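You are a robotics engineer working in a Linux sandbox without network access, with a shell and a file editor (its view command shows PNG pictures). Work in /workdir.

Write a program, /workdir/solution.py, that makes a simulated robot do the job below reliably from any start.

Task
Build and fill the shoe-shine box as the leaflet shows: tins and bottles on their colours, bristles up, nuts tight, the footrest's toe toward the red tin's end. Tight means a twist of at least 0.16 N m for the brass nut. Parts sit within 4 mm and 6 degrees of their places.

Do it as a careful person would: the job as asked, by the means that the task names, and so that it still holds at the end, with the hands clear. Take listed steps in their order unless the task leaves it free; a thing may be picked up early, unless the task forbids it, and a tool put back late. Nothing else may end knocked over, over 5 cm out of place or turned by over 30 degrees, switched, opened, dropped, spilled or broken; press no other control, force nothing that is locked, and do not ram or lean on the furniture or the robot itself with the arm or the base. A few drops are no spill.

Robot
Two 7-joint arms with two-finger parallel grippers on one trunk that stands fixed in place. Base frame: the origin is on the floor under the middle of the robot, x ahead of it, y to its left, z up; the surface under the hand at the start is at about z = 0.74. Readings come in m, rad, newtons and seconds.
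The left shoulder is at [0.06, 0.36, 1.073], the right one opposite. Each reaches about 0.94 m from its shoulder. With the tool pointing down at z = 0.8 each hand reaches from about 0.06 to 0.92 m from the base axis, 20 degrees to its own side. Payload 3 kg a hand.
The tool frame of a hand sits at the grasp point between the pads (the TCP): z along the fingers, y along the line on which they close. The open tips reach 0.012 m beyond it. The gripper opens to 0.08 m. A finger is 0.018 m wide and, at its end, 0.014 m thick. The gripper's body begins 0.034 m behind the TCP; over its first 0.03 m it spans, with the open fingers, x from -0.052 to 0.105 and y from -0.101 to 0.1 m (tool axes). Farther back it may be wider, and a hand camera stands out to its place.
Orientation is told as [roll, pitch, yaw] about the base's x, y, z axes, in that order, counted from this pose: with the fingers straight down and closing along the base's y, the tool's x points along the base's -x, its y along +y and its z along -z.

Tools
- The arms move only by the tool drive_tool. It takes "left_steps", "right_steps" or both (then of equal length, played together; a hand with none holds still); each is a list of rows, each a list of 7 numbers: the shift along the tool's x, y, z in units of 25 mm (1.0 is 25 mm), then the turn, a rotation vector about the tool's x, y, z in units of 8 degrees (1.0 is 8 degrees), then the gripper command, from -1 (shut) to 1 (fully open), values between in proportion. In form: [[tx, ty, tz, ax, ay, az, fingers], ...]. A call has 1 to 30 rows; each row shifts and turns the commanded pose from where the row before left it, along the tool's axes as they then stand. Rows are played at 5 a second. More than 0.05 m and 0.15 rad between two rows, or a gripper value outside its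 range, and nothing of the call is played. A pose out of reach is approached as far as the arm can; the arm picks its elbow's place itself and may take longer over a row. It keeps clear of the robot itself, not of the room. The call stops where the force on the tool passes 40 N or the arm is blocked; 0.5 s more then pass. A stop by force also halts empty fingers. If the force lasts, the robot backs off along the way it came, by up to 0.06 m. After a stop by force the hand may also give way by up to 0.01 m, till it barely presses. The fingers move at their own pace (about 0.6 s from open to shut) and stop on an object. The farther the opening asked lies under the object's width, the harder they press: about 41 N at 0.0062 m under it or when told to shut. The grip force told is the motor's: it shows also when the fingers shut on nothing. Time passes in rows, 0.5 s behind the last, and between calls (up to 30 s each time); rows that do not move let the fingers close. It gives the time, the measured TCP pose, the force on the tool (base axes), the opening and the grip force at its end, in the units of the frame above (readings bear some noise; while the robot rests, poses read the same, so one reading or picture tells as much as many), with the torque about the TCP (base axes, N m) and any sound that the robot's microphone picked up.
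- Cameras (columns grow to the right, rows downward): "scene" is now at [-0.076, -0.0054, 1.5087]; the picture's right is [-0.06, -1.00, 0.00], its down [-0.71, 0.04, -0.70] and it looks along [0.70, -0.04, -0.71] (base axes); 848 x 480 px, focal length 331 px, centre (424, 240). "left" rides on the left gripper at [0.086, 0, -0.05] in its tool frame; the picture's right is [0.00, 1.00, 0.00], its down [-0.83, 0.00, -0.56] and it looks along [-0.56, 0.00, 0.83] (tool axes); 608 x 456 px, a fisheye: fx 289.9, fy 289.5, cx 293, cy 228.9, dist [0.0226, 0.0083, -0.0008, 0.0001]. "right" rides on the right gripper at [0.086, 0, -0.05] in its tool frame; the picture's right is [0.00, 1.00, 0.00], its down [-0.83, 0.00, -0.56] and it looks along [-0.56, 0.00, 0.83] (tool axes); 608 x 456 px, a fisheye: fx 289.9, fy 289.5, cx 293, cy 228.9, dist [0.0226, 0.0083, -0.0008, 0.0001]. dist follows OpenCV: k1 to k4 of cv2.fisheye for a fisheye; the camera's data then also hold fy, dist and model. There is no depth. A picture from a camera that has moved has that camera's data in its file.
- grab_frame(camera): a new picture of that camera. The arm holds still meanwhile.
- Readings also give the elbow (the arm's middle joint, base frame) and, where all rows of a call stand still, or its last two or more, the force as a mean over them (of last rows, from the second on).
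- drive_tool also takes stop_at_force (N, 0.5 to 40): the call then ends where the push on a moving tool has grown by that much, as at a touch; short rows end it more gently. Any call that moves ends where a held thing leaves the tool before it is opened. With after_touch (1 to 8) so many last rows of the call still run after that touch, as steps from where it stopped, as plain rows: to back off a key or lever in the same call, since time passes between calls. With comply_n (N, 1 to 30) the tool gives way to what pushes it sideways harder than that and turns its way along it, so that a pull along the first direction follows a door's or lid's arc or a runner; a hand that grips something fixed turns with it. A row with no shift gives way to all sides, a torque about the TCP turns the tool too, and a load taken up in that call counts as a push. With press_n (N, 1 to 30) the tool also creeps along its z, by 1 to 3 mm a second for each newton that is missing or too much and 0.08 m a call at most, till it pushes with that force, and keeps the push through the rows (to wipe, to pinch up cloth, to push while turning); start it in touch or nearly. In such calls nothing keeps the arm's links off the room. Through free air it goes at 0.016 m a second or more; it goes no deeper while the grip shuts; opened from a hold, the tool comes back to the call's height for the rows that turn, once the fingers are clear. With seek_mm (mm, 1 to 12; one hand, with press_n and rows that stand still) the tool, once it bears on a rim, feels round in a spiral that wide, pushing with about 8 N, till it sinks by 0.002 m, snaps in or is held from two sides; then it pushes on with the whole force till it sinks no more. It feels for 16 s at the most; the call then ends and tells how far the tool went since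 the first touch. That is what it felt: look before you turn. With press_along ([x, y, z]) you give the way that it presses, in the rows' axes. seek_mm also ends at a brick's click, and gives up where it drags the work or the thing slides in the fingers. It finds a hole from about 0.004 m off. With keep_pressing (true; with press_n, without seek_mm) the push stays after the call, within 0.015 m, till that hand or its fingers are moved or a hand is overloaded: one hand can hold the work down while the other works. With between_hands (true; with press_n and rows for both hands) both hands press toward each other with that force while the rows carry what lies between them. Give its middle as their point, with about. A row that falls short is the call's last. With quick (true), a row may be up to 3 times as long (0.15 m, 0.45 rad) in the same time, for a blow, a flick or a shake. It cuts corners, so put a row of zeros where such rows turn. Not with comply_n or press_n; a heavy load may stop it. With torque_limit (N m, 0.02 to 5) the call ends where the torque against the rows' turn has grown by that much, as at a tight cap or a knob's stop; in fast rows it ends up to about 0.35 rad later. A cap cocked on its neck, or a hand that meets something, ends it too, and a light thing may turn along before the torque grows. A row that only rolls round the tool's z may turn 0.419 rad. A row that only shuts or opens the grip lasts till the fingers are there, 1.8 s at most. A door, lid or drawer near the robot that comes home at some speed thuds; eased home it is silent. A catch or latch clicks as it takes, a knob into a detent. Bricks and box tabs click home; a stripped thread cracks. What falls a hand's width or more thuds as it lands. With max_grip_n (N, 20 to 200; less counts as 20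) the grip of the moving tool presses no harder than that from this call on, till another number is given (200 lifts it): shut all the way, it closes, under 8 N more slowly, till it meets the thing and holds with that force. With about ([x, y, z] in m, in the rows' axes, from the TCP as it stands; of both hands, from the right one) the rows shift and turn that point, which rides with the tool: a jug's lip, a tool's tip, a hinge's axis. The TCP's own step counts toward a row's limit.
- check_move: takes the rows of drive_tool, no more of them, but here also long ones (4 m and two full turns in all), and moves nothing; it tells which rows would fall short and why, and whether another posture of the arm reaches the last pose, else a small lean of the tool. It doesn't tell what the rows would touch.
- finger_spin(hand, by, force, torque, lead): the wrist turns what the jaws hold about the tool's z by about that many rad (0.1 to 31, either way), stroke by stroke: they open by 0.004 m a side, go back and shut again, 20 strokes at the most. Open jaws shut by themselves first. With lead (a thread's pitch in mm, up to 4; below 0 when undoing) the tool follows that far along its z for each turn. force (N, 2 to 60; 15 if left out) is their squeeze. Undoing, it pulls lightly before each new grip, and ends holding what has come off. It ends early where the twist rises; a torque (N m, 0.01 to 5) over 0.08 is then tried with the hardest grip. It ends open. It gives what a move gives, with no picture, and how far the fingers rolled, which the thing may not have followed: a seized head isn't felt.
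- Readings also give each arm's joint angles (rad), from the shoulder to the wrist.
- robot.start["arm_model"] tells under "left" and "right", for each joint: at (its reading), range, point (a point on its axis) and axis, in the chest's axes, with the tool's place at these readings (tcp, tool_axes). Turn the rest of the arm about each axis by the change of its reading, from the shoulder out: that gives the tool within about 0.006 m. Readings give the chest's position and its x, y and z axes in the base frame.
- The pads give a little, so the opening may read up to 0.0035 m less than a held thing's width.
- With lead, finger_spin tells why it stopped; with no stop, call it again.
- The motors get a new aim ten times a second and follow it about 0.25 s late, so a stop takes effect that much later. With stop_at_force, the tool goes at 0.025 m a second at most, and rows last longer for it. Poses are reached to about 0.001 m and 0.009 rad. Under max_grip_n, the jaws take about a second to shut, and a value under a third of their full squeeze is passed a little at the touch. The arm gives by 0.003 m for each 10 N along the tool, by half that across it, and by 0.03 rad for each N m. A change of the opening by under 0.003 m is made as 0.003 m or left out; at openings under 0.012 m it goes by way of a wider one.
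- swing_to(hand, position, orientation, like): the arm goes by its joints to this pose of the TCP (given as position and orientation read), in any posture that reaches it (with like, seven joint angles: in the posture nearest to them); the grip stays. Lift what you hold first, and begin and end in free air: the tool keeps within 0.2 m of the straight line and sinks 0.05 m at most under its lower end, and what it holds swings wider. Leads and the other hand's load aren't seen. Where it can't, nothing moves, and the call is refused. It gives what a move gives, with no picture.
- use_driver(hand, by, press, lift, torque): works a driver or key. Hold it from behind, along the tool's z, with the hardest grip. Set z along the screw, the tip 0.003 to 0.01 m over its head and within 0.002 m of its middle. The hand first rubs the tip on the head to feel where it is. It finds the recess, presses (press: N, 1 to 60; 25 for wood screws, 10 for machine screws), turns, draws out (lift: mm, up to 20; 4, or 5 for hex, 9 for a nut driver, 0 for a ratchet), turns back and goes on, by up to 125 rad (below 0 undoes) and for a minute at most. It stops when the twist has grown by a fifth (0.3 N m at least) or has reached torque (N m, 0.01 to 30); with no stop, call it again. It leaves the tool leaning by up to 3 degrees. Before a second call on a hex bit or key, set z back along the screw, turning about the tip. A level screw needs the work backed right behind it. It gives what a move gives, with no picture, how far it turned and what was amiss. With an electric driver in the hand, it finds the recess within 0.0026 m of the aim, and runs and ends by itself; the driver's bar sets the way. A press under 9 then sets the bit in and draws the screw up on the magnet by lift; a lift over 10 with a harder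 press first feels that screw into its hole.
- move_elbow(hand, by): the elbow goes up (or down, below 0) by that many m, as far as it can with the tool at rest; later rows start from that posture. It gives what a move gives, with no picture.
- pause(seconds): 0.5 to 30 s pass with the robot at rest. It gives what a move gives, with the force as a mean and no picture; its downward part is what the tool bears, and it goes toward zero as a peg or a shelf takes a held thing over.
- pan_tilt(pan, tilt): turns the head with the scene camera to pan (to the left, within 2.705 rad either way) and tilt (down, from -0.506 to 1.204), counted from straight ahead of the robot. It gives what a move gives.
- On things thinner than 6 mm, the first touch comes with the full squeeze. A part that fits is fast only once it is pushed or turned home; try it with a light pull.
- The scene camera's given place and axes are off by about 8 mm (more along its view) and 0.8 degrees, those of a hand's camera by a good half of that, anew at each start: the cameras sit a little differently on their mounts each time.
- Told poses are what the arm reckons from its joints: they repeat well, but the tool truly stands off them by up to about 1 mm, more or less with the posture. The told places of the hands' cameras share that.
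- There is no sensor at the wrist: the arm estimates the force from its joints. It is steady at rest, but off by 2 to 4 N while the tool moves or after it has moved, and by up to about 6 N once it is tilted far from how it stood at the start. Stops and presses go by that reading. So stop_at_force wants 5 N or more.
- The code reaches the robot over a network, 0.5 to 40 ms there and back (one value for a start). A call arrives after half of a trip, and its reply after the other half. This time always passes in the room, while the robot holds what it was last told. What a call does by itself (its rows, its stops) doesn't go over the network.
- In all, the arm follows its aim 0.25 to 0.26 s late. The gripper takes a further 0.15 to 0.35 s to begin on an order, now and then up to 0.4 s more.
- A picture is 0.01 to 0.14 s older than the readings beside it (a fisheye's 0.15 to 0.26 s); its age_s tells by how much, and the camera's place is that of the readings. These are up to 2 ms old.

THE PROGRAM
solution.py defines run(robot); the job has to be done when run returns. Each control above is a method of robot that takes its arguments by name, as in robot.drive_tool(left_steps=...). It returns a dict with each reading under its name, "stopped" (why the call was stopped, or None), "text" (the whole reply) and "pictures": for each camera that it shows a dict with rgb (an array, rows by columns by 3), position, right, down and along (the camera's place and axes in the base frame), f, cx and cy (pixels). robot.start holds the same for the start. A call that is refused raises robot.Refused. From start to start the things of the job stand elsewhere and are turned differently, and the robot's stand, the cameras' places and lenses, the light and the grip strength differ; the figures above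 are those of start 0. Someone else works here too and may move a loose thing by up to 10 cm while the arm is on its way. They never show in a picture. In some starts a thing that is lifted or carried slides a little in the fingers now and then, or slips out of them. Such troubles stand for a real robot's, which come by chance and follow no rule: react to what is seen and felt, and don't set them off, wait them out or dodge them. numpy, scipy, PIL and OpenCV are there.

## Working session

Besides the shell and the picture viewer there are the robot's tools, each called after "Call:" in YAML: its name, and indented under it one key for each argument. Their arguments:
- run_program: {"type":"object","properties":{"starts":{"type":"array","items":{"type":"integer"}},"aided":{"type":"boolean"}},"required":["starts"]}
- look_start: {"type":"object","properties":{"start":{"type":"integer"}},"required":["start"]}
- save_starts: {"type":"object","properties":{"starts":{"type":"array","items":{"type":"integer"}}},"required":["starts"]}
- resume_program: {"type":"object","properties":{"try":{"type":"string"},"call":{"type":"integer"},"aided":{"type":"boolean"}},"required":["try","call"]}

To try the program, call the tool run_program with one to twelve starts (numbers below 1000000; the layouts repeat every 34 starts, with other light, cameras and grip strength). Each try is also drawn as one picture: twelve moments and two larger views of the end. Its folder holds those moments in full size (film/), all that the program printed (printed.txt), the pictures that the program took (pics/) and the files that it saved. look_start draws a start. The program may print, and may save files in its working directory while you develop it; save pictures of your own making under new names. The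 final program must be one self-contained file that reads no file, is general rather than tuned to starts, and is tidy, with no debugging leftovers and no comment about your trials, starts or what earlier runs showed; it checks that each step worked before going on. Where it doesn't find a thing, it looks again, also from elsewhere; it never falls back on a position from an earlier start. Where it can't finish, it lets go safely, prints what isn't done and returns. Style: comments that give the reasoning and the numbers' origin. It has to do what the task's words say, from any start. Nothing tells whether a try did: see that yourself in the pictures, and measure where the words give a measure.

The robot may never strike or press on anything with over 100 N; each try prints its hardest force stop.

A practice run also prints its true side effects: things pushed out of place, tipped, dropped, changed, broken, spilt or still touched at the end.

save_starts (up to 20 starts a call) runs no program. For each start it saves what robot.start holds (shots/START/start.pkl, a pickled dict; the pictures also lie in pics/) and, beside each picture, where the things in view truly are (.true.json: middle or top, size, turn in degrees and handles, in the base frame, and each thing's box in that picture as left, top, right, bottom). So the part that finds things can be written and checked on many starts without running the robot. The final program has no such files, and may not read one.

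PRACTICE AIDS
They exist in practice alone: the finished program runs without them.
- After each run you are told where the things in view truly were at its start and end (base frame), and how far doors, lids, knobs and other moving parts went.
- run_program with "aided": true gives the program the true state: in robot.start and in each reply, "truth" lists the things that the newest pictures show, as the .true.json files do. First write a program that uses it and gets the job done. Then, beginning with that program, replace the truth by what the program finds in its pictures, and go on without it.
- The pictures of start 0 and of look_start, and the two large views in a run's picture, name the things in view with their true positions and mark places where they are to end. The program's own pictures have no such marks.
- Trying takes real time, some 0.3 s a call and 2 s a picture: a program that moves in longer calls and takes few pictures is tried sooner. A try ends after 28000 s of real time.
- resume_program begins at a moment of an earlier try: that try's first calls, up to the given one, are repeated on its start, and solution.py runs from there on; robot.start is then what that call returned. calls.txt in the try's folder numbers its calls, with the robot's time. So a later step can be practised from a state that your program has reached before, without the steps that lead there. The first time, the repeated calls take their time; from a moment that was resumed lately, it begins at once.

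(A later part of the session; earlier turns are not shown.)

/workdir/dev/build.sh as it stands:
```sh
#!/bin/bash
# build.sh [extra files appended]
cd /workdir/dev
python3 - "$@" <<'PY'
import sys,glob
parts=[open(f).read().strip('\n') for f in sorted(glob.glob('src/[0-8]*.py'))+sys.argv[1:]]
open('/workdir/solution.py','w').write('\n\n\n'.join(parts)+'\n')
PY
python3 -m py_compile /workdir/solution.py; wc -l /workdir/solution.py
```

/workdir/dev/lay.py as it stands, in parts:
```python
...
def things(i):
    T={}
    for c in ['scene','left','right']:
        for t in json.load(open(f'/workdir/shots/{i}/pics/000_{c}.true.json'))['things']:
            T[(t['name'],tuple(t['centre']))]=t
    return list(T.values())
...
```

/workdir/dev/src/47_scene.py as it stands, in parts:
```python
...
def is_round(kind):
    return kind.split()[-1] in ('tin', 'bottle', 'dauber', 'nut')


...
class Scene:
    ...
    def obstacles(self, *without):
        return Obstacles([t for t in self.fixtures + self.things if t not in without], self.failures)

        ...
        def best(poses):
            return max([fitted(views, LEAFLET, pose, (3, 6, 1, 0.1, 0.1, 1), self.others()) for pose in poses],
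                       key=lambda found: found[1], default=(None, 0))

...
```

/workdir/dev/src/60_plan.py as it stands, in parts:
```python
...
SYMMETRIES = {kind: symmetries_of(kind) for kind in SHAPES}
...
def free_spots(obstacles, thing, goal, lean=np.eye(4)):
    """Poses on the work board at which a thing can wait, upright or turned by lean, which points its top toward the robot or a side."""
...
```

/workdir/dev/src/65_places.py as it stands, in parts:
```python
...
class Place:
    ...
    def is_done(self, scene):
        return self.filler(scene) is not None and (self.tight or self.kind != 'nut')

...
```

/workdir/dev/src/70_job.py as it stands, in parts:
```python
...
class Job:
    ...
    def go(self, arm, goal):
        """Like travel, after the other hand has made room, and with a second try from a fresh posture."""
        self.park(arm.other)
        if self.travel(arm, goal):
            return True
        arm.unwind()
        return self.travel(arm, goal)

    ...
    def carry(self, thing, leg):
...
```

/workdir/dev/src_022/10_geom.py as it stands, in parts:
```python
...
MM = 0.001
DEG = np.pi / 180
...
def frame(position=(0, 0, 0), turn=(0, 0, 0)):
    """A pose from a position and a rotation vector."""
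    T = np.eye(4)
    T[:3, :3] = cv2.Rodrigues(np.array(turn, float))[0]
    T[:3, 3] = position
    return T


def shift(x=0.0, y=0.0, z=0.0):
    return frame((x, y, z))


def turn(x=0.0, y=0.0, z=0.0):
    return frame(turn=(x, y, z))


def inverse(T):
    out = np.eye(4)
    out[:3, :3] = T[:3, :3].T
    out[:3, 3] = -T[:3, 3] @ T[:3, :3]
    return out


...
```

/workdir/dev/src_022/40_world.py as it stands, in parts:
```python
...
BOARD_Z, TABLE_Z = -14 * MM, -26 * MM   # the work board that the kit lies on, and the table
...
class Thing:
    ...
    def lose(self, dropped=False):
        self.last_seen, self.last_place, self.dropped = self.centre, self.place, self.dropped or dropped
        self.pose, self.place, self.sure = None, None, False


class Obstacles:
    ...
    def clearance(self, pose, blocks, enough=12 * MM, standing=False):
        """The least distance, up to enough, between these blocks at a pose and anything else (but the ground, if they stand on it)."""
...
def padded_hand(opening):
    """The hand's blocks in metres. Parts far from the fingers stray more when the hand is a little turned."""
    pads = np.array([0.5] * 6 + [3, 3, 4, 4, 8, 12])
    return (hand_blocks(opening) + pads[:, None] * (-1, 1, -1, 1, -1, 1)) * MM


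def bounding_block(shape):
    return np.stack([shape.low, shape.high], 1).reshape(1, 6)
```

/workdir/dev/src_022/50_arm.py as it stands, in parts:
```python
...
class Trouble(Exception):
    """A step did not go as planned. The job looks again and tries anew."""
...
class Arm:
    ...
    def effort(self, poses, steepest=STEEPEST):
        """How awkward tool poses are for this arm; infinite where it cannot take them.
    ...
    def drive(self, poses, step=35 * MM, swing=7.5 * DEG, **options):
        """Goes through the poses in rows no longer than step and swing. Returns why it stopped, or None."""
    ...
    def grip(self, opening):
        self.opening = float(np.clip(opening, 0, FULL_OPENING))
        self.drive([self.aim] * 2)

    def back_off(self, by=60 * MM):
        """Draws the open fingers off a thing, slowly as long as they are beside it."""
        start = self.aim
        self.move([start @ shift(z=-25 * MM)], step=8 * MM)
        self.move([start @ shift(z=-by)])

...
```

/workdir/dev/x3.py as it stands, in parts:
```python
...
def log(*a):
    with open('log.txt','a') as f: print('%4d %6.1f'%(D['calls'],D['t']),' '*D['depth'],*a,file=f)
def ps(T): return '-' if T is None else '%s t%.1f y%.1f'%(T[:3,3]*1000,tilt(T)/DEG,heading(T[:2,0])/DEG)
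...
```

```bash
cd /workdir/dev; sed -n 1,260p src/70_job.py
```

```text
# ---------------------------------------------------------------------------
# The job
# ---------------------------------------------------------------------------

TRIES = 20           # carries and looks spent on one place before the job is given up
# N m, call by call; the third as a rule seats the nut. All are over the 0.16 that counts as tight. A weak grip slides at about 0.23.
TWISTS = (0.25, 0.25, 0.25, 0.22, 0.22, 0.2, 0.2, 0.19, 0.19)
TOUCH, PUSH = 7, 15  # N; the force reading is off by up to 4 N while the arm moves
SEATED = 4.5 * MM    # a part that stays higher than this has caught on something; the lowest rim is 6 mm high
THREAD = 6 * MM      # a nut that is set on its stud rests this far above the bridge
PITCH = 1 * MM
# Offsets along and across a part (mm) for its attempts at a holder; the boards' play is 0.5 to 1 mm each way.
ATTEMPTS = ((0, 0), (0, 0), (0, 0.6), (0, -0.6), (1, 0), (-1, 0))
LOOSE_PARTS = (-0.245, 0.21, -0.57, -0.1)   # the work board's right end and the table round it


def downward(x, y, z, yaw=0.0, pitch=0.0):
    return shift(x, y, z) @ turn(z=yaw) @ turn(y=pitch) @ DOWN


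class Job:
    def __init__(self, robot):
        self.robot = robot
        self.arms = [Arm(robot, side) for side in ('right', 'left')]
        self.arms[0].other, self.arms[1].other = self.arms[::-1]
        self.scene = Scene()

    # -- Looking ------------------------------------------------------------

    def spot_base(self):
        """The base's pose in the robot's axes, to about 3 cm, from the head camera."""
        best = (-1.0, None)
        for head in (None, (0.0, 0.85), (0.3, 0.8), (-0.3, 0.8)):
            if head:
                self.robot.pan_tilt(pan=head[0], tilt=head[1])
            self.robot.pause(seconds=0.5)
            view = View(self.robot.grab_frame(camera='scene')['pictures']['scene'], np.eye(4))
            # The table is at 0.74 m, and the hands reach it from about 0.45 to 0.95 m ahead.
            found = match_base(view, shift(0.7, 0, 0.74 - TABLE_Z), 0.25, np.arange(-20, 21, 5) * DEG, 4 * MM)
            best = max(best, found, key=lambda found: found[0])
            if best[0] > 0.4:
                break
        return best[1]

    def calibrate_arm(self, arm, guess):
        """Looks at the base from four sides, which fixes the arm's pose of the box and its camera's errors."""
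        for turned in (0, 20 * DEG, -20 * DEG):
            arm.box, arm.mount = guess, np.eye(4)
            reach, outward = np.linalg.norm(arm.shoulder[:2]), heading(-arm.shoulder)
            views = []
            for yaw, pitch, back, height in ((0, -10, 0.14, 0.17), (75, 10, 0.09, 0.2), (0, 22, 0.1, 0.2), (-75, 10, 0.09, 0.2)):
                # A hand that leans toward the robot reaches less far.
                back = max(back, reach - (0.66 if pitch > 15 else 0.74))
                pose = turn(z=outward + turned) @ downward(-back, 0, height, yaw * DEG - turned, pitch * DEG)
                arm.move([shift(z=60 * MM) @ pose, pose] if not views else [pose])
                views.append(arm.look())
            base, support = calibrate(views, np.eye(4))
            if support > 0.33:
                break
        else:
            raise Trouble('the base was not found')
        arm.box = guess @ base
        for view in views:
            view.rebase(base)
        # Most of the work board's two ends is bare, so their median colour is the board's.
        board = np.vstack([level_grid(shift(z=BOARD_Z), (-0.195, 0.125), ends, 8 * MM).reshape(-1, 3)
                           for ends in ((-0.43, -0.16), (0.16, 0.43))])
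        colours = [sample(view.smooth, view.project(board)[None])[0][view.clear(board, self.scene.others())] for view in views]
        arm.gain = BOARD_COLOUR / np.median(np.vstack(colours), 0)
        return views

    def survey(self):
        """Finds the base, the leaflet and the loose parts."""
        for arm in self.arms:
            arm.move([arm.park])
        guess, views = self.spot_base(), []
        for arm in self.arms[::-1]:
            views += self.calibrate_arm(arm, guess)
            if arm.side == 'left':
                arm.move([arm.park])
        if not self.scene.find_leaflet(views):
            # Unseen, it is taken to stand as near as it can, right behind the work board.
            self.scene.leaflet.pose = shift(WORK_BOARD.high[0], 0, TABLE_Z)
        arm, views = self.arms[0], []
        for x, y, pitch in ((-0.13, -0.25, 15), (-0.13, -0.41, 15), (0, -0.41, 0), (0, -0.25, 0)):
            self.go(arm, arm.within_reach(downward(x, y, 0.2, 0, pitch * DEG)))
            views.append(arm.look())
        self.scene.search(self.scene.lost, views, LOOSE_PARTS)

    def review(self, point, reach, distance):
        """Looks at a spot from three sides and brings the scene up to date there."""
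        views = []
        for _ in range(3):
            arm, pose = viewpoint(sorted(self.arms, key=lambda arm: arm.is_parked), self.scene, point, distance, views)
            if arm:
                arm.opening = FULL_OPENING
                self.go(arm, pose)
                views.append(arm.look())
        if views:
            self.scene.update(views, around(point, reach))
        for thing in self.scene.things:
            if thing.pose is not None and np.linalg.norm(thing.centre - point) < 60 * MM and distance < 0.22:
                thing.sure = True

    def hunt(self, thing, distance):
        """Looks for a lost part where it was seen last, and then all over the table."""
        spots = [np.array([x, y, BOARD_Z]) for x in (-0.13, 0.13) for y in np.arange(-0.48, 0.5, 0.24)]
        if thing.last_seen is not None:
            last = thing.last_seen * (1, 1, 0)
            spots = [last] + sorted(spots, key=lambda spot: np.linalg.norm(spot - last))
        for spot in spots:
            if thing.pose is None:
                self.review(spot, 0.145, distance)
        if thing.pose is None and thing.last_place and not thing.last_place.filler(self.scene):
            # It was felt to sit and lies nowhere else, so it is only hard to see where it is.
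            thing.place, thing.pose = thing.last_place, thing.last_place.goal(self.scene)
            thing.sure = thing.trusted = True

    def looks(self, arm):
        """The hand's own view and, if the other hand is watching, that one's too."""
        scene, helper, views = self.scene, arm.other, [arm.look()]
        base_seen = scene.track_base(views)
        if not helper.is_parked:
            view = helper.look(arm)
            if not base_seen:
                scene.track_base([view])
            elif (base := scene.base_in([view])) is not None:
                # The two arms disagree by about a millimetre. The base, which both see, takes that out.
                view.rebase(base @ inverse(scene.base.pose))
            views.append(view)
        return views

    # -- Carrying -----------------------------------------------------------

    def travel(self, arm, goal):
        """Takes a hand to a pose through free air. Returns False if its joints or the other arm do not let it."""
        arm.raise_elbow()
        way = route(arm, self.scene.obstacles(arm.load), goal)
        # The balls round the two arms are some 2 cm too large on either side.
        if arm.room(way, arm.other.pose[None]).min() < -40 * MM:
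            return False
        stopped = arm.drive(way, step=25 * MM if arm.load else 35 * MM)
        if stopped not in (None, SHORT):
            raise Trouble(f'the {arm.side} arm was stopped: {stopped}')
        return not stopped

    def park(self, arm):
        if not (arm.is_parked or self.travel(arm, arm.park)):
            arm.unwind()

    def go(self, arm, goal):
        """Like travel, after the other hand has made room, and with a second try from a fresh posture."""
        self.park(arm.other)
        if self.travel(arm, goal):
            return True
        arm.unwind()
        return self.travel(arm, goal)

    def watch(self, arm):
        """Has the other hand look on, since a hand's own camera cannot tell how far along its line of sight a thing has slid."""
        helper = arm.other
        helper.opening = FULL_OPENING
        for margin in (5 * MM, 60 * MM):
            pose = side_view(arm, self.scene, margin)
            # Where the robot itself finds the arms too near, the working one would be blocked.
            if pose is not None and self.travel(helper, pose) and 'other arm' not in helper.reading['text']:
                return
        self.park(helper)

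    def approach(self, thing, leg):
        """Brings the open hand before a thing and looks. Returns the tool's pose for the grasp, or None if the plan no longer fits."""
        arm, scene = leg.arm, self.scene
        grasp = inverse(thing.pose) @ leg.start @ leg.grasp.pose
        planned = thing.pose @ grasp
        arm.opening = min(leg.grasp.width + 2 * SPARE, FULL_OPENING)
        if not self.go(arm, arm.within_reach(planned @ shift(z=-STAND_OFF))):
            scene.failures.append(planned)
            return None
        view = arm.look()
        neighbours = [t for t in scene.things if t is not thing and t.pose is not None and not t.place and not t.sure
                      and np.linalg.norm(t.centre - planned[:3, 3]) < 0.13]
        for other, least in [(thing, DOUBTFUL if thing.sure else CLEAR)] + [(t, GONE) for t in neighbours]:
            score = scene.refit(other, [view], wide=other is thing)
            if score is not None and score < least:
                other.sure = False
                self.review(other.centre, 0.125, 0.21)
                return None
        tool = thing.pose @ grasp
        room = scene.obstacles(thing).clearance(tool, padded_hand(arm.opening))
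        return tool if room > -1 * MM and apart(tool, planned)[0] < 6 * MM else None

    def take(self, thing, leg, tool):
        """Shuts the fingers on a thing."""
        arm, grasp = leg.arm, leg.grasp
        arm.settle(tool @ shift(z=-35 * MM), 0.8 * MM)
        arm.drive([tool], step=4 * MM, stop_at_force=TOUCH + 1)
        if apart(arm.pose, tool)[0] > 3.5 * MM:
            raise Trouble(f'the fingers met something on their way to the {thing.kind}')
        arm.grip(0)
        # The pads give by up to 3.5 mm.
        if not (arm.gap > 2 * MM if grasp.rough else -4 * MM < arm.gap - grasp.width < 2.5 * MM):
            raise Trouble(f'the fingers shut to {arm.gap / MM:.1f} mm on the {thing.kind}')
        # The pads centre and square the thing; only what lies along them stays as the hand found it.
        off = inverse(arm.pose) @ tool
        arm.load, arm.hold = thing, frame(off[:3, 3] * (1, 0, 1), rotation_vector(off) * (0, 1, 0)) @ inverse(grasp.pose)
        thing.place, thing.sure = None, False

    def pick_up(self, thing, leg, tool):
        arm = leg.arm
        try:
            self.take(thing, leg, tool)
            # No part weighs as much as PUSH, so one that pulls harder is caught on something.
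            if arm.drive([shift(z=(150 if leg.grasp.pivots else 30) * MM) @ arm.aim], step=5 * MM, stop_at_force=PUSH):
                raise Trouble(f'the {thing.kind} did not come up with the hand')
        except Trouble:
            self.scene.failures.append(tool)
            thing.lose(dropped=arm.load is not None)
            arm.load = None
            raise

    def hand_over(self, thing, leg):
        """Passes a thing in the air to the other hand, which gets the side that the first one could not reach."""
        giver, taker, scene = leg.arm, leg.then.arm, self.scene
        grasp = inverse(leg.goal) @ leg.then.start @ leg.then.grasp.pose
        taker.opening = min(leg.then.grasp.width + 2 * SPARE, FULL_OPENING)
        if not (self.go(giver, leg.goal @ leg.grasp.pose) and self.travel(taker, thing.pose @ grasp @ shift(z=-CLEAR_OFF))):
            scene.failures.append(leg.start @ leg.grasp.pose)
            raise Trouble('the hands do not meet')
        try:
            for back in (CLEAR_OFF, STAND_OFF):
                taker.move([thing.pose @ grasp @ shift(z=-back)], step=15 * MM)
                views = [giver.look(taker), taker.look(giver)]
                self.fit_hold(giver, views)
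            # The two arms disagree by up to 2 mm, so the last word is with the hand that takes.
            scene.refit(thing, views[1:])
            tool = thing.pose @ grasp
            if blocks_apart(padded_hand(giver.gap), swept_hand(leg.then.grasp.width), inverse(giver.pose) @ tool) < 0:
                raise Trouble(f'the {thing.kind} has slid so that the other hand has no room')
            self.take(thing, leg.then, tool)
            giver.load = None
        finally:
            empty, width = (taker, leg.then.grasp.width) if giver.load else (giver, leg.grasp.width)
            empty.grip(max(width + 2 * SPARE, empty.opening))
            empty.back_off(CLEAR_OFF)
            self.park(empty)

    def fit_hold(self, arm, views):
        """Notes how the thing lies in the fingers, where it may have slid."""
        if arm.gap < 2 * MM:
            raise Trouble(f'the {arm.load.kind} has slipped out')
        self.scene.fit_held(arm.load, arm.pose, arm.gap, views)
        arm.hold = inverse(arm.pose) @ arm.load.pose

    def check_hold(self, arm):
        """Looks at the thing in the fingers and at what it is to be set on."""
        views = self.looks(arm)
        for other in self.scene.things:
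            if other.place and other.kind in ('end board', 'bridge') and arm.load.kind in ('bridge', 'nut', 'footrest'):
                self.scene.refit(other, views)
        self.fit_hold(arm, views)
```

```bash
cd /workdir/dev; sed -n 261,500p src/70_job.py
```

```text
    def lower(self, arm, goal, mouth, feel):
        """Lowers the held thing from over its holder's mouth. Returns how far above its seat it stays."""
        thing, tool = arm.load, goal @ inverse(arm.hold)

        def height():
            return arm.pose[2, 3] - tool[2, 3]

        if self.scene.obstacles(thing).clearance(tool, padded_hand(arm.gap)) < -3 * MM:
            raise Trouble(f'the {thing.kind} has slid so that the hand has no room')
        if not arm.settle(shift(z=mouth + 5 * MM) @ tool):
            raise Trouble(f'the hand does not get to where the {thing.kind} goes')
        if is_long(thing.kind):
            # Caught at one end, a long part swings in the fingers before any force shows. The cameras see that.
            arm.drive([shift(z=mouth - 7 * MM) @ tool], step=2 * MM, stop_at_force=TOUCH)
            expected = thing.pose
            self.check_hold(arm)
            if height() > mouth - 3 * MM or carry(thing.pose - expected, thing.shape.corners)[:, 2].max() > 4 * MM:
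                return mouth
        arm.drive([shift(z=-3 * MM) @ tool], step=2 * MM, stop_at_force=TOUCH)
        if feel and height() > mouth - 3 * MM:
            arm.drive([arm.aim] * 5, press_n=10, seek_mm=3, press_along=[float(v) for v in -arm.pose[2, :3]])
            arm.told_aim = arm.told
        if SEATED < height() < mouth - 2 * MM and thing.kind != 'nut':
            arm.drive([shift(z=-height() - 4 * MM) @ arm.aim], step=2 * MM, stop_at_force=PUSH)
        return height()

    def set_down(self, arm, pose, place=None):
        """Sets the held thing down at a pose, or into the place that this stands for, with a new look each time it catches."""
        scene, thing = self.scene, arm.load
        mouth = place.mouth if place else RACK_MOUTH
        on_stud = place is not None and thing.kind == 'nut'
        like = inverse(place.goal(scene)) @ pose if place else None

        def goal():
            return place.goal(scene) @ like if place else pose

        for attempt, (along, across) in enumerate(ATTEMPTS if is_long(thing.kind) else ATTEMPTS[:3]):
            over = shift(z=mouth + HOVER) @ goal() @ inverse(arm.hold)
            if attempt:
                arm.move([shift(z=over[2, 3] - arm.aim[2, 3]) @ arm.aim, over], step=8 * MM)
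            elif self.go(arm, over):
                self.watch(arm)
            else:
                raise Trouble(f'the hand does not get to where the {thing.kind} goes')
            self.check_hold(arm)
            # Feeling round for the holder drags the loose base along, so it is not done often.
            feel = on_stud or (place is not None and attempt in (1, 2))
            if self.lower(arm, goal() @ shift(along * MM, across * MM), mouth, feel) < SEATED + THREAD * on_stud:
                return
        raise Trouble(f'the {thing.kind} does not go down')

    def let_go(self, arm, width):
        thing, arm.load = arm.load, None
        thing.pose = rested(thing.shape, thing.pose)
        # Under 12 mm the fingers would first open wider of their own accord.
        arm.grip(max(width + 2 * RELEASE, 12.5 * MM))
        arm.back_off()

    def carry(self, thing, leg):
        tool = self.approach(thing, leg)
        if tool is None:
            return
        origin = tool @ inverse(leg.grasp.pose)
        self.pick_up(thing, leg, tool)
        if leg.grasp.rough:
            # It is laid on open ground, and looked at anew there.
            self.go(leg.arm, shift(z=HOVER) @ leg.goal @ leg.grasp.pose)
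            return self.free(leg.arm)
        try:
            if leg.then:
                self.hand_over(thing, leg)
                leg, origin = leg.then, None
            self.set_down(leg.arm, leg.goal, leg.place)
        except Trouble:
            if self.still_holds(leg.arm):
                self.scene.failures.append(leg.goal @ leg.grasp.pose)
                self.put_back(thing, leg, origin)
            raise
        thing.place = leg.place
        if thing.kind == 'nut' and leg.place and leg.grasp.is_square:
            leg.arm.load = None
            self.spin(leg.arm, thing, leg.grasp, THREAD)
        else:
            self.let_go(leg.arm, leg.grasp.width)
        self.confirm(leg.arm, thing)

    def put_back(self, thing, leg, origin):
        """Sets a thing down where it came from or, if it has changed hands since, on a free spot."""
        arm = leg.arm
        arm.move([shift(z=15 * MM) @ arm.aim], step=8 * MM)
        if origin is None:
            origin = refuge(self.arms, self.scene.obstacles(thing), thing, leg)
        self.set_down(arm, origin)
        self.let_go(arm, leg.grasp.width)
        self.confirm(arm, thing)

    def still_holds(self, arm):
        arm.call('pause', seconds=1)
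        if arm.load and arm.gap < 2 * MM:
            arm.load.lose(dropped=True)
            arm.load = None
        return arm.load is not None

    def confirm(self, arm, thing):
        """Looks at a thing that the hand has just left, and at those that were placed before it."""
        scene, views = self.scene, self.looks(arm)
        score = scene.refit(thing, views)
        # A placed part was felt to sit, and may show poorly for glare, shade and its neighbours.
        if (score is not None and score < (GONE if thing.place else FOUND)) or (thing.place and not thing.place.holds(scene, thing)):
            self.review(thing.centre, 0.1, 0.21)
        elif thing.place:
            thing.sure = True
        for other in scene.things:
            # Bottles and the dauber stand tall in low rings, and a passing part can knock them out.
            if other.place and other is not thing and is_tall(other.kind) and scene.seems_gone(other, views, 0.8):
                return self.review(other.centre, 0.1, 0.21)

    # -- The nuts -----------------------------------------------------------

    def spin(self, arm, nut, grasp, height):
        """Runs a nut down its stud from this height over the bridge, until it bears and stands a tight nut's twist."""
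        place, goal = nut.place, nut.place.goal(self.scene)
        # The hand, the nut and the stud were each seen to a millimetre or so; the one in the middle is the best guess.
        middle = np.median([arm.pose[:2, 3], nut.pose[:2, 3], goal[:2, 3]], 0)
        twist, twists = arm.twist, 0

        def stand_ready():
            # The strokes leave the hand at any twist, a millimetre aside, and lagging behind the nut.
            arm.grip(grasp.width + 3 * SPARE)
            arm.twist_to(twist)
            arm.settle(downward(*middle, goal[2, 3] + grasp.pose[2, 3] + height, heading((arm.pose @ DOWN)[:2, 0])), 0.5 * MM)

        stand_ready()
        for torque in TWISTS:
            reply = arm.call('finger_spin', hand=arm.side, by=min(2 * np.pi * height / PITCH + 4, 31),
                             lead=PITCH / MM, torque=torque, force=20)
            arm.told_aim, rolled = arm.told, abs(reply['fingers rolled'])
            height = max(height - PITCH * rolled / (2 * np.pi), 0)
            twists = twists + 1 if 'torque asked' in (reply['stopped'] or '') else 0
            stand_ready()
            # Fingers that rub may end a call too, so it takes two in a row: the second one
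            # at once or, as weak fingers slide round a tight nut, with the whole thread run down.
            stuck = twists > 1 and (rolled < 1 or height == 0)
            if stuck or (reply['stopped'] and not twists):
                break
        # A nut that jams with half its thread still to go is cocked.
        place.tight = stuck and height < THREAD / 2
        nut.pose = goal if place.tight else shift(z=height) @ goal
        arm.back_off()

    def tighten(self, place):
        """Takes hold of a nut that is on its stud already."""
        nut = place.filler(self.scene)
        station = Station(self.arms, self.scene.obstacles(nut), alike('nut', nut.pose), GRASPS['nut'], square=True)
        leg = plan_leg(station, station)
        if not leg:
            raise Trouble('no hand reaches the nut')
        tool = self.approach(nut, leg)
        if tool is not None:
            leg.arm.settle(tool @ shift(z=-20 * MM))
            leg.arm.move([tool], step=4 * MM, stop_at_force=TOUCH)
            self.spin(leg.arm, nut, leg.grasp, np.clip(nut.pose[2, 3] - place.goal(self.scene)[2, 3], 0, THREAD))
            self.confirm(leg.arm, nut)

    # -- The whole ----------------------------------------------------------

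    def advance(self, places):
        """Does the next thing that brings one of these places nearer to being done."""
        scene = self.scene
        if scene.lost:
            thing = scene.lost[0]
            self.hunt(thing, 0.22 if places[0].tries >= TRIES / 2 else 0.27)
            # A search of the whole table is worth making only twice.
            places[0].tries += 1 if thing.pose is not None else TRIES / 2 + 1
            return
        if places[0].filler(scene):
            places[0].tries += 1
            return self.tighten(places[0])
        place, thing, leg = choose_leg(self.arms, scene, places)
        place.tries += 1
        if not leg:
            parts = [t for t in scene.things if t.kind == place.kind and not t.place]
            place.tries += 2
            self.review(parts[int(place.tries) % len(parts)].centre, 0.125, 0.21)
        elif not (thing.sure or (thing.clear and is_level(thing.pose))):
            # One picture does not tell how a thing leans.
            self.review(thing.centre, 0.07, 0.19)
        else:
            self.carry(thing, leg)

    def free(self, arm):
        """Draws a hand back after trouble. What it still holds is lowered onto whatever is under it."""
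        if self.still_holds(arm):
            thing = arm.load
            arm.drive([shift(z=-0.3) @ arm.aim], step=5 * MM, stop_at_force=TOUCH)
            arm.load = None
            thing.lose(dropped=True)
        arm.grip(max(arm.opening, arm.gap + 2 * RELEASE, 12.5 * MM))
        if arm.drive([arm.aim @ shift(z=-60 * MM)], step=8 * MM, stop_at_force=PUSH):
            arm.unwind()

    def undone(self):
        """The places of the first step that is not done."""
        steps = ([place for place in step if not place.is_done(self.scene)] for step in self.scene.steps)
        return next((places for places in steps if places), [])

    def build(self):
        """Works through the leaflet, and looks the box over when all is done."""
        looked_over = False
        while (places := self.undone()) or not looked_over:
            if any(place.tries > TRIES for place in places):
                return
            try:
                looked_over = not places
                if places:
                    self.advance(places)
                else:
                    self.review(carry(self.scene.base.pose, UP * 60 * MM), 0.16, 0.3)
            except Trouble as trouble:
                print(f'Trying again: {trouble}.')
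                for arm in self.arms:
                    if not arm.is_parked:
                        self.free(arm)


def run(robot):
    job = Job(robot)
    try:
        job.survey()
        job.build()
        for arm in job.arms:
            job.park(arm)
    except Trouble as trouble:
        print(f'Stopped: {trouble}.')
    left = [place.kind for place in job.scene.places if not place.is_done(job.scene)]
    print('Not done: ' + ', '.join(left) + '.' if left else 'The box is built and filled.')
```

```bash
cd /workdir/dev; cat x7.py; cat src/40_world.py; cat src/47_scene.py
```

```text
# practice only: topples each chosen part once, to try the recovery
MAXT,MAXTROUBLE=6000,60
DROP={'divider':(35,10),'side board':(35,10),'end board':(25,8),'nut':(58,35),'brush':(50,10),'red tin':(58,40),'footrest':(58,40)}
KEEP={'red tin','brush','divider','side board','end board','bridge','nut','footrest'}
_pick=Job.pick_up
def pick(j,th,leg,tool):
    _pick(j,th,leg,tool)
    if th.kind in DROP and leg.place:
        lean,h=DROP.pop(th.kind); a=leg.arm; ob=j.scene.obstacles(th); best=(np.inf,None)
        for n,P in enumerate(free_spots(ob,th,leg.goal)):
            for S in SYMMETRIES[th.kind]:
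                for sg in (-1,1):
                    Q=P@S@turn(x=sg*lean*DEG); Q=shift(z=BOARD_Z-carry(Q,th.shape.corners)[:,2].min()+h*MM)@Q
                    for up in range(0,60,10):
                        T=shift(z=up*MM)@Q@inverse(a.hold)
                        if ob.clearance(T,padded_hand(a.gap+.02))>4*MM: break
                    else: continue
                    flat=P@S@shift(z=4*MM)@turn(x=sg*90*DEG)
                    c=a.effort(T[None])[0]+.1*n+up/20+3*(ob.clearance(flat,bounding_block(th.shape),standing=True)<8*MM)
                    if c<best[0]: best=(c,T)
        log('DROP',th.kind,'%.1f'%best[0],ps(best[1]))
        if best[1] is None: return
        j.go(a,best[1]); th.lose(dropped=True); a.load=None
        a.grip(leg.grasp.width+.02); a.back_off(.08); a.grip(0.03)
        raise Trouble('dropped for practice')
Job.pick_up=pick
_undone=Job.undone
def undone(j):
    for step in j.scene.steps:
        for p in list(step):
            if p.kind not in KEEP: step.remove(p)
            elif p.tries>8 and not p.is_done(j.scene) and p.kind not in('end board','bridge'):
                log('SKIP',p.kind); step.remove(p)
                for t in j.scene.lost: j.scene.things.remove(t)
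    return _undone(j)
Job.undone=undone
# ---------------------------------------------------------------------------
# What stands where
# ---------------------------------------------------------------------------

BOARD_Z, TABLE_Z = -14 * MM, -26 * MM   # the work board that the kit lies on, and the table
WORK_BOARD = Shape(block(-205, 134, -440, 440, -26, -14, 'beech'))
LEAFLET = Shape(Solid(oblong(0, 186, -210, 210), oblong(145, 148, -210, 210), 0, 265, 'white'))

# The racks are part of the work board. Each is given by the pose of the part that stands in it.
ALONG_Y = turn(z=90 * DEG)
RACKS = [(kind, shift(x * MM, y * MM, z * MM) @ ALONG_Y) for kind, x, y, z in (
    ('divider', -165, 300, -14), ('side board', -115, 300, -14), ('side board', -65, 300, -14),
    ('end board', 5, 255, -14), ('end board', 90, 355, -14), ('bridge', -160, 0, -4))]
SOCKETS = shift(0, -340 * MM, 0) @ turn(z=-90 * DEG)
FITTINGS = Shape(
    *[block(x - 10, x + 10, y + end * reach - 7, y + end * reach + 7, -14, 2) for end in (-1, 1) for x, y, reach in
      ((-165, 300, 97), (-115, 300, 97), (-65, 300, 97), (5, 255, 50), (90, 355, 50))],
    *[block(-186, -134, end * 80 - 5, end * 80 + 5, -14, 4) for end in (-1, 1)],
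    *[rod(8.5, -14, 0, None, 0, y) for y in (-310, -370)],
    *[rod(4, -14, -2, None, -165, y) for y in (-345, -400)])
BIN = Shape(block(20, 260, 470, 660, -26, 110))


def ground(points):
    """The height of the base, the work board or the table under each point."""
    x, y = points[..., 0], points[..., 1]
    on_base = (abs(x) < BASE.high[0]) & (abs(y) < BASE.high[1])
    on_board = (x > WORK_BOARD.low[0]) & (x < WORK_BOARD.high[0]) & (abs(y) < WORK_BOARD.high[1])
    return np.where(on_base, 0.0, np.where(on_board, BOARD_Z, TABLE_Z))


def rested(shape, pose):
    """The pose, raised if it sinks into the ground."""
    corners = carry(pose, shape.corners)
    return shift(z=max(0.0, (ground(corners) - corners[:, 2]).max())) @ pose


class Thing:
    """A part or a fixture. pose is None while it is lost; place is where it sits in the box, once it does."""

    def __init__(self, kind, pose=None, shape=None):
        self.kind, self.pose, self.place = kind, pose, None
        self.shape = shape or SHAPES[kind]
        self.last_seen = self.last_place = None
        self.clear = True      # it looked as it should when it was found
        self.sure = False      # confirmed from close by and from several sides
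        self.dropped = False   # it may have fallen, and so may lie any way up
        # Once in its place it is not doubted. A tin cannot topple out of its ring, and hardly shows in the box's shade.
        self.trusted = 'tin' in kind

    @property
    def centre(self):
        return carry(self.pose, self.shape.centre)

    def lose(self, dropped=False):
        self.last_seen, self.last_place, self.dropped = self.centre, self.place, self.dropped or dropped
        self.pose, self.place, self.sure = None, None, False


class Obstacles:
    """Points on everything that stands above the ground, and the tool poses at which something went wrong before."""

    def __init__(self, things, failures):
        self.failures = failures
        points = np.vstack([carry(t.pose, t.shape.points) for t in things if t.pose is not None] +
                           [WORK_BOARD.edges[:, :3]])
        # The flat tops of base and board are left to ground(), which is exact and quicker.
        flat = (abs(points[:, 2] - ground(points)) < MM) & (abs(ground(points + 6 * MM) - ground(points - 6 * MM)) < MM)
        self.points = points[~flat & (points[:, 2] > TABLE_Z)].astype(np.float32)

    def clearance(self, pose, blocks, enough=12 * MM, standing=False):
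        """The least distance, up to enough, between these blocks at a pose and anything else (but the ground, if they stand on it)."""
        corners = carry(pose, blocks[:, CORNERS])
        least = enough if standing else min(enough, (corners[..., 2] - ground(corners)).min())
        low, high = corners.min((0, 1)) - enough, corners.max((0, 1)) + enough
        near = self.points[self.points[:, 2] > low[2]]
        near = near[((near > low) & (near < high)).all(1)]
        return min(least, block_distance(carry(inverse(pose), near), blocks))


CORNERS = np.array([(x, y, z) for x in (0, 1) for y in (2, 3) for z in (4, 5)])


def block_distance(points, blocks):
    if len(points) == 0:
        return np.inf
    outside = [np.maximum(blocks[:, 2 * k, None] - points[:, k], points[:, k] - blocks[:, 2 * k + 1, None]) for k in range(3)]
    return np.maximum(np.maximum(outside[0], outside[1]), outside[2]).min()


def blocks_apart(one, other, pose):
    """The least gap between two sets of blocks, the other at this pose in the axes of the one."""

    def gaps(fixed, moved, pose):
        corners = carry(pose, moved[:, CORNERS])
        return np.maximum(fixed[:, None, ::2] - corners.max(1), corners.min(1) - fixed[:, None, 1::2]).max(-1)

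    return np.maximum(gaps(one, other, pose), gaps(other, one, inverse(pose)).T).min()


def padded_hand(opening):
    """The hand's blocks in metres. Parts far from the fingers stray more when the hand is a little turned."""
    pads = np.array([0.5] * 6 + [3, 3, 4, 4, 8, 12])
    return (hand_blocks(opening) + pads[:, None] * (-1, 1, -1, 1, -1, 1)) * MM


def bounding_block(shape):
    return np.stack([shape.low, shape.high], 1).reshape(1, 6)
# ---------------------------------------------------------------------------
# The scene: what the pictures have shown of every part
# ---------------------------------------------------------------------------

# Likeness from which a part counts as plainly seen and as found, and under which it is in doubt and gone.
CLEAR, FOUND, DOUBTFUL, GONE = 0.5, 0.36, 0.2, 0.08

# How a part may lie about, as turns about its x axis in degrees: upright, over the work board's
# edge or against the leaflet, on its side, upside down. The footrest tips over its row of pegs.
# The rarer a stance is, the more it has to beat the others by in likeness.
LEANS = {'tin': {0: 0, 22: 0.02, 90: 0.2, 180: 0.28}, 'nut': {0: 0, 24: 0.04, 90: 0.1, 180: 0.1},
         'bottle': {0: 0, 32: 0.03, 55: 0.03, 90: 0}, 'dauber': {0: 0, 40: 0.03, 70: 0.03, 94: 0},
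         'brush': {0: 0, 22: 0.03, 90: 0.08, 180: 0.1}, 'footrest': {0: 0, 52: 0, -52: 0, 180: 0.08},
         'bridge': {0: 0, 90: 0.05}, 'divider': {0: 0, 45: 0.05, 90: 0}, 'board': {0: 0, 45: 0.05, 90: 0}}

PAD = np.array([(x, 0, z) for x in range(-8, 9, 2) for z in range(-6, 12, 2)]) * MM   # points on a finger's pad, in the tool's axes


def is_round(kind):
    return kind.split()[-1] in ('tin', 'bottle', 'dauber', 'nut')


def is_tall(kind):
    return kind.split()[-1] in ('bottle', 'dauber')


def is_long(kind):
    return SHAPES[kind].radius > 60 * MM


def odd_leans(thing):
    """Every way in which a fallen part may lie on others: rolled about its length, and with one end up to 80 mm higher."""
    rolls = range(-165 if thing.kind == 'footrest' else 0, 181, 15)
    pitches = [0] if is_round(thing.kind) else np.arange(-3, 4) * 14 * MM / thing.shape.radius
    return [(turn(y=pitch) @ turn(x=roll * DEG), 0.25) for roll in rolls for pitch in pitches]


def around(point, reach):
    return point[0] - reach, point[0] + reach, point[1] - reach, point[1] + reach


def within(point, region):
    return region[0] < point[0] < region[1] and region[2] < point[1] < region[3]


def is_level(pose):
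    return tilt(pose) < 2 * DEG


class Scene:
    def __init__(self):
        self.base = Thing('base', np.eye(4), BASE)
        self.leaflet = Thing('leaflet', None, LEAFLET)
        self.fixtures = [self.base, self.leaflet, Thing('fittings', np.eye(4), FITTINGS), Thing('bin', np.eye(4), BIN)]
        self.things = [Thing(kind) for kind in (*SEATS, 'nut', 'nut', 'footrest')] + [Thing(*rack) for rack in RACKS]
        self.steps = leaflet_steps()
        self.places = [place for step in self.steps for place in step]
        self.failures = []

    def obstacles(self, *without):
        return Obstacles([t for t in self.fixtures + self.things if t not in without], self.failures)

    def others(self, *without):
        """What may hide a part."""
        return [(t.shape, t.pose) for t in [self.base, *self.things] if t.pose is not None and t not in without]

    @property
    def lost(self):
        return [t for t in self.things if t.pose is None]

    def find_leaflet(self, views):
        """The leaflet stands behind the box, facing the robot. Returns whether it was found."""

        def best(poses):
            return max([fitted(views, LEAFLET, pose, (3, 6, 1, 0.1, 0.1, 1), self.others()) for pose in poses],
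                       key=lambda found: found[1], default=(None, 0))

        stances = stances_of(LEAFLET, np.eye(4), np.arange(-14, 15) * DEG)
        pose, support = best(sweep(views, LEAFLET, stances, (0.21, 0.33, -0.09, 0.09), lambda points: [TABLE_Z], 8))
        if pose is not None:
            # Its long foot fixes all but the place along that line, which only its two sides show.
            pose, support = best([pose @ shift(y=y) for y in np.arange(-0.24, 0.24, 10 * MM)])
        self.leaflet.pose = pose
        return support > 0.4

    def base_in(self, views):
        """The base's pose as the views show it, or None. It is loose and slides under a few newtons."""
        old = self.base.pose
        level = frame(old[:3, 3] * (1, 1, 0), (0, 0, heading(old[:, 0])))
        pose, support = tracked(views, BASE, [level], (1, 1, 0.7, 0.12, 0.12, 0.2), (4, 4, 0.7, 0.12, 0.12, 1), self.others(self.base))
        return pose if support > 0.2 else None

    def track_base(self, views):
        """Moves the base, with all that is in it, to where the views show it. Returns whether they do."""
        pose = self.base_in(views)
        if pose is not None:
            for thing in self.things:
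                if thing.place:
                    thing.pose = pose @ inverse(self.base.pose) @ thing.pose
            self.base.pose = pose
        return pose is not None

    def fit_held(self, thing, tool, gap, views):
        """Corrects the pose of a thing between the pads, by the hand's own view and, if there is one, one from the side.

        It can only slide and swing in the plane of the pads, the tool's x-z plane. Returns how well it then shows.
        """
        others, shape, start = self.others(thing), thing.shape, thing.pose

        def rarity(slide, swing):
            # As a rule it has stayed put. If not, it has mostly slid downward, and that by any length.
            slide = np.maximum(slide / MM, (-np.inf, -np.inf, -11)) * (1, 1, 0.3)
            return 0.02 * np.linalg.norm(slide, axis=-1) + min(0.01 * abs(swing) / DEG, 0.06)

        def belies_gap(pose, slides):
            # What lies between the pads has to be as wide as they stand apart, or up to 3.5 mm wider.
            inner, outer = (shape.depth(carry(inverse(pose), carry(tool, PAD + (0, width / 2, 0)) - slides[:, None])).max(1)
                            for width in (gap - 3 * MM, gap + 5 * MM))
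            return (inner < 0) | (outer > 0)

        slides = np.array([(x, 0, z) for x in range(-32, 33) for z in range(-32, 33)]) * MM @ tool[:3, :3].T
        slides = slides[np.linalg.norm(slides - np.clip(slides, -20 * MM * UP, -5 * MM * UP), axis=1) < 11.5 * MM]
        belied = belies_gap(start, slides)
        # An end board that hangs by its stud swings farther, and spins about the stud too.
        by_stud = thing.kind == 'end board' and gap < 8 * MM
        most, spins, give = (48 * DEG, np.arange(-24, 25, 4) * DEG, 2) if by_stud else (30 * DEG, [0], 0.5)
        # From one swing to the next, the thing's far end moves by about 1.5 mm.
        count = round(most / np.clip(1.5 * MM / shape.radius, 1.2 * DEG, 4 * DEG))
        rough = []
        for swing, spin in itertools.product(np.arange(-count, count + 1) * most / count, spins):
            pose = tool @ turn(y=swing) @ inverse(tool) @ start @ turn(z=spin)
            scores = shifted_scores(views, shape, pose, slides) - 0.2 * (rarity(slides, 3 * swing) + 0.3 * belied)
            rough += [(scores[k], swing, frame(slides[k]) @ pose) for k in np.argsort(-scores)[:30]]
        rough.sort(key=lambda guess: -guess[0])
        guesses = distinct(shape.corners, [start] + [pose for _, swing, pose in rough if swing == 0], 4, 2.5 * MM)
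        guesses = distinct(shape.corners, guesses + [pose for _, _, pose in rough], 7, 2.5 * MM)
        found = []
        for guess in guesses:
            pose, support = fitted(views, shape, guess, (1.2, 0.4, 1.2, give, 0.7, give, 3), others, False, tool)
            change, score = inverse(tool) @ pose @ inverse(start) @ tool, 0.6 * likeness(views, shape, pose, others)[0] + 0.4 * support
            doubt = rarity(tool[:3, :3] @ change[:3, 3], rotation_vector(change)[1]) + 0.3 * belies_gap(pose, np.zeros((1, 3)))[0]
            found.append((score - doubt, score, pose))
        _, score, thing.pose = max(found, key=lambda entry: entry[0])
        return score

    def refit(self, thing, views, wide=False):
        """Corrects a part's pose by the views. Returns its likeness, or None if they show too little of it."""
        others, guesses = self.others(thing), [thing.pose]
        if thing.place:
            spreads = (1.2, 1.2, 1, 0.7, 0.7, 0.7)
            if thing.kind == 'nut' and not thing.place.tight:
                guesses = [shift(z=height * MM) @ thing.place.goal(self) for height in (0, 3, 6)]
        else:
            spreads = (3, 3, 0.7, 0.3, 0.3, 2) if is_level(thing.pose) else (3, 3, 2, 4, 4, 4)
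        poses = [fitted(views, thing.shape, guess, spreads, others, wide)[0] for guess in guesses]
        (score, shown), pose = max([(likeness(views, thing.shape, pose, others), pose) for pose in poses], key=lambda found: found[0])
        if shown < 0.4:
            return None
        if is_round(thing.kind):
            # No picture tells a round part's roll, so it keeps the one that its grasp was planned for.
            pose = pose @ turn(z=-heading((inverse(thing.pose) @ pose)[:2, 0]))
        if score > DOUBTFUL:
            thing.pose = rested(thing.shape, pose)
        return score

    def seems_gone(self, thing, views, least_shown):
        """Whether a part that was felt and seen to sit in its place is plainly not there."""
        score, shown = likeness(views, thing.shape, thing.pose, self.others(thing))
        return score < GONE and shown > least_shown and not thing.trusted

    def misfit(self, shape, pose, without):
        """How far (m) a pose is from one in which a part could rest: sunk into something, afloat, or about to topple."""
        points, centre = carry(pose, shape.points), carry(pose, shape.centre)
        inner = carry(pose, shape.skin[:, :3] - 1.5 * MM * shape.skin[:, 3:])
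        touch = ground(points) - points[:, 2]
        depth = touch.max()
        for other in self.fixtures + self.things:
            if other.pose is not None and other is not without:
                if np.linalg.norm(other.centre - centre) < shape.radius + other.shape.radius:
                    back = inverse(other.pose)
                    into = other.shape.depth(carry(back, points))
                    touch = np.maximum(touch, into)
                    # Pins, sockets and racks reach into the parts that they hold. Two like parts at
                    # one pose only touch with their skins, so the room that they share counts too.
                    if other.kind != 'fittings':
                        depth = max(depth, into.max(), 50 * MM * np.mean(other.shape.depth(carry(back, inner)) > 0) - 5 * MM)
        # Its middle has to lie over the points on which it bears, or nearly does.
        bearing = cv2.convexHull(np.float32(points[touch > min(touch.max(), 0) - 3.5 * MM, :2] / MM))
        overhang = -cv2.pointPolygonTest(bearing, tuple(centre[:2] / MM), True) * MM
        return max(depth, -touch.max(), min(overhang, 8 * MM))

    def sightings(self, thing, views, region, odd=False):
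        """Poses in a region that look like this part, in its usual stances or in the odd ones, each with the stance's rarity."""
        shape, others = thing.shape, self.others(thing)
        # What falls into the filled box comes to lie on the parts there; elsewhere, on the tins, the bridge or the side boards.
        heaps = [0.012, 0.024, 0.036, 0.048] if any(t.place for t in self.things) else []
        heaps += [t.pose[2, 3] + BRIDGE_HEIGHT * MM for t in self.things if t.place and t.kind == 'bridge']
        beside = [0.009, 0.028] if thing.dropped and not odd else []
        # Holders keep a part at heights that the sweep does not try.
        held = [pose for kind, pose in RACKS if kind == thing.kind] + [
            shift(z=share * place.mouth) @ place.goal(self) for place in self.places for share in (0, 0.5) if place.kind == thing.kind]

        def levels(points):
            heights = np.unique(ground(points))
            return [*heights, *(heaps[odd::1 + odd] if heights.max() == 0 else beside)]

        usual = [(turn(x=lean * DEG), rarity) for lean, rarity in LEANS[thing.kind.split()[-1]].items()]
        for lean, rarity in odd_leans(thing) if odd else usual:
            # The far end of a part moves by 7 mm from one stance to the next.
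            radius = shape.radius * (np.sin(tilt(lean)) if is_round(thing.kind) else 1)
            yaws = np.linspace(0, 2 * np.pi, max(1, int(2 * np.pi * radius / (7 * MM))), endpoint=False)
            poses = sweep(views, shape, stances_of(shape, lean, yaws), region, levels, 1 if odd else 4)
            upright = is_level(lean) and not odd
            for pose in poses + held if upright else poses:
                pose = fitted(views, shape, pose, (3, 3, 1.2, 0.3, 0.3, 4) if upright else (3, 3, 3, 7, 7, 4), others)[0]
                # That a part has left its place takes plain proof.
                strayed = thing.last_place and apart(pose, thing.last_place.goal(self))[0] > 5 * MM
                yield pose, rarity * (0.2 if thing.dropped else 1) + 0.1 * bool(strayed)

    def search(self, things, views, region):
        """Gives lost parts the poses that explain the views best, the clearest first."""

        def merit(thing, pose, rarity):
            score, shown = likeness(views, thing.shape, pose, self.others(thing))
            # Up to 3 mm of misfit are within the errors. One view alone does not tell a part's height.
            return score - rarity - 0.04 * max(self.misfit(thing.shape, pose, thing) / MM - 3, 0) - 0.3 * max(1.5 - shown, 0)

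        poses = {}
        for thing in things:
            if thing.kind not in poses:
                found = poses[thing.kind] = list(self.sightings(thing, views, region))
                # The odd stances are many, so they are tried only round the spot where a part fell, and only in need.
                if thing.dropped and within(thing.last_seen, region) and not any(merit(thing, *one) > CLEAR + 0.15 for one in found):
                    found += self.sightings(thing, views, region, odd=True)
        queue = [[merit(thing, *found), thing, *found] for thing in things for found in poses[thing.kind]]
        while queue := sorted((entry for entry in queue if entry[1].pose is None and entry[0] > FOUND), key=lambda entry: -entry[0]):
            score, thing, pose, rarity = queue[0]
            # Parts found meanwhile may have taken its room.
            queue[0][0] = merit(thing, pose, rarity)
            if queue[0][0] > score - 0.01:
                thing.pose, thing.clear = rested(thing.shape, pose), score > CLEAR

    def update(self, views, region):
        """Checks what is known of a region against the views, and searches it for what is missing."""
        self.track_base(views)
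        unclear = []
        for thing in self.things:
            if thing.pose is None or not within(thing.centre, region):
                continue
            if thing.place and thing.sure:
                if self.seems_gone(thing, views, 1.2):
                    thing.lose()
                continue
            score = self.refit(thing, views, wide=not thing.place)
            if score is not None and score < (GONE if thing.place else CLEAR):
                unclear += [(thing, thing.pose)] * bool(score > DOUBTFUL)
                thing.lose()
        self.search(self.lost, views, region)
        for thing, pose in unclear:
            if thing.pose is None and self.misfit(thing.shape, pose, thing) < 5 * MM:
                thing.pose = pose
        self.take_stock()

    def take_stock(self):
        """Notes which parts sit in their places."""
        for place in self.places:
            sitting = [t for t in self.things if t.kind == place.kind and t.pose is not None and place.holds(self, t)]
            for thing in self.things:
                if thing.place is place or thing in sitting[:1]:
                    thing.place = place if thing in sitting[:1] else None
```

```bash
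cd /workdir/dev; cat > x7.py <<'EOF'
# practice only: topples each chosen part once, to try the recovery
MAXT,MAXTROUBLE=7000,70
DROP={'divider':(0,1),'side board':(0,1),'end board':(0,1),'brush':(58,30),'red tin':(60,45),'footrest':(58,40),'nut':(60,45)}
KEEP={'red tin','brush','divider','side board','end board','bridge','nut','footrest'}
_pick=Job.pick_up
def pick(j,th,leg,tool):
    _pick(j,th,leg,tool)
    if th.kind in DROP and leg.place:
        lean,h=DROP.pop(th.kind); a=leg.arm; ob=j.scene.obstacles(th); best=(np.inf,None,0)
        for n,P in enumerate(free_spots(ob,th,leg.goal)):
            for S in SYMMETRIES[th.kind]:
                for sg in (-1,1):
                    if is_round(th.kind): Q=P@S@inverse(a.hold)@turn(y=sg*lean*DEG)@a.hold
                    else: Q=P@S@turn(x=sg*lean*DEG)
                    Q[:2,3]=P[:2,3]
                    Q=shift(z=BOARD_Z-carry(Q,th.shape.corners)[:,2].min()+h*MM)@Q
                    for up in range(0,60 if lean else 1,10):
                        T=shift(z=up*MM)@Q@inverse(a.hold)
                        if ob.clearance(T,padded_hand(a.gap+.02 if lean else .07))>4*MM: break
                    else: continue
                    flat=P@S@shift(y=-sg*.01,z=4*MM)@turn(x=sg*90*DEG)
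                    c=a.effort(T[None])[0]+.1*n+up/20+3*(ob.clearance(flat,bounding_block(th.shape),standing=True)<8*MM)
                    if c<best[0]: best=(c,T,-sg*(P@S)[:3,1])
        log('DROP',th.kind,'%.1f'%best[0],ps(best[1]))
        if best[1] is None: return
        T=best[1]
        j.go(a,shift(z=0 if lean else .03)@T)
        if not lean: a.drive([shift(z=-.003)@T],step=3*MM,stop_at_force=7)
        th.lose(dropped=True); a.load=None
        if lean: a.grip(min(leg.grasp.width+.03,.08))
        else:
            a.grip(.05); top=th.shape.solids[0].corners[:,2].max()
            T=shift(z=BOARD_Z+top+.005-T[2,3])@T
            a.drive([T,frame(best[2]*(.045 if top<.05 else .055))@T],step=12*MM,stop_at_force=15)
        a.back_off(.08); a.grip(0.03)
        raise Trouble('dropped for practice')
Job.pick_up=pick
_undone=Job.undone
def undone(j):
    for step in j.scene.steps:
        for p in list(step):
            if p.kind not in KEEP: step.remove(p)
            elif p.tries>13 and not p.is_done(j.scene) and p.kind not in('end board','bridge'):
                log('SKIP',p.kind); step.remove(p)
                for t in j.scene.lost: j.scene.things.remove(t)
    return _undone(j)
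Job.undone=undone
EOF
cp -r src src_023; ./build.sh x3.py x7.py
```

```text
2608 /workdir/solution.py
```

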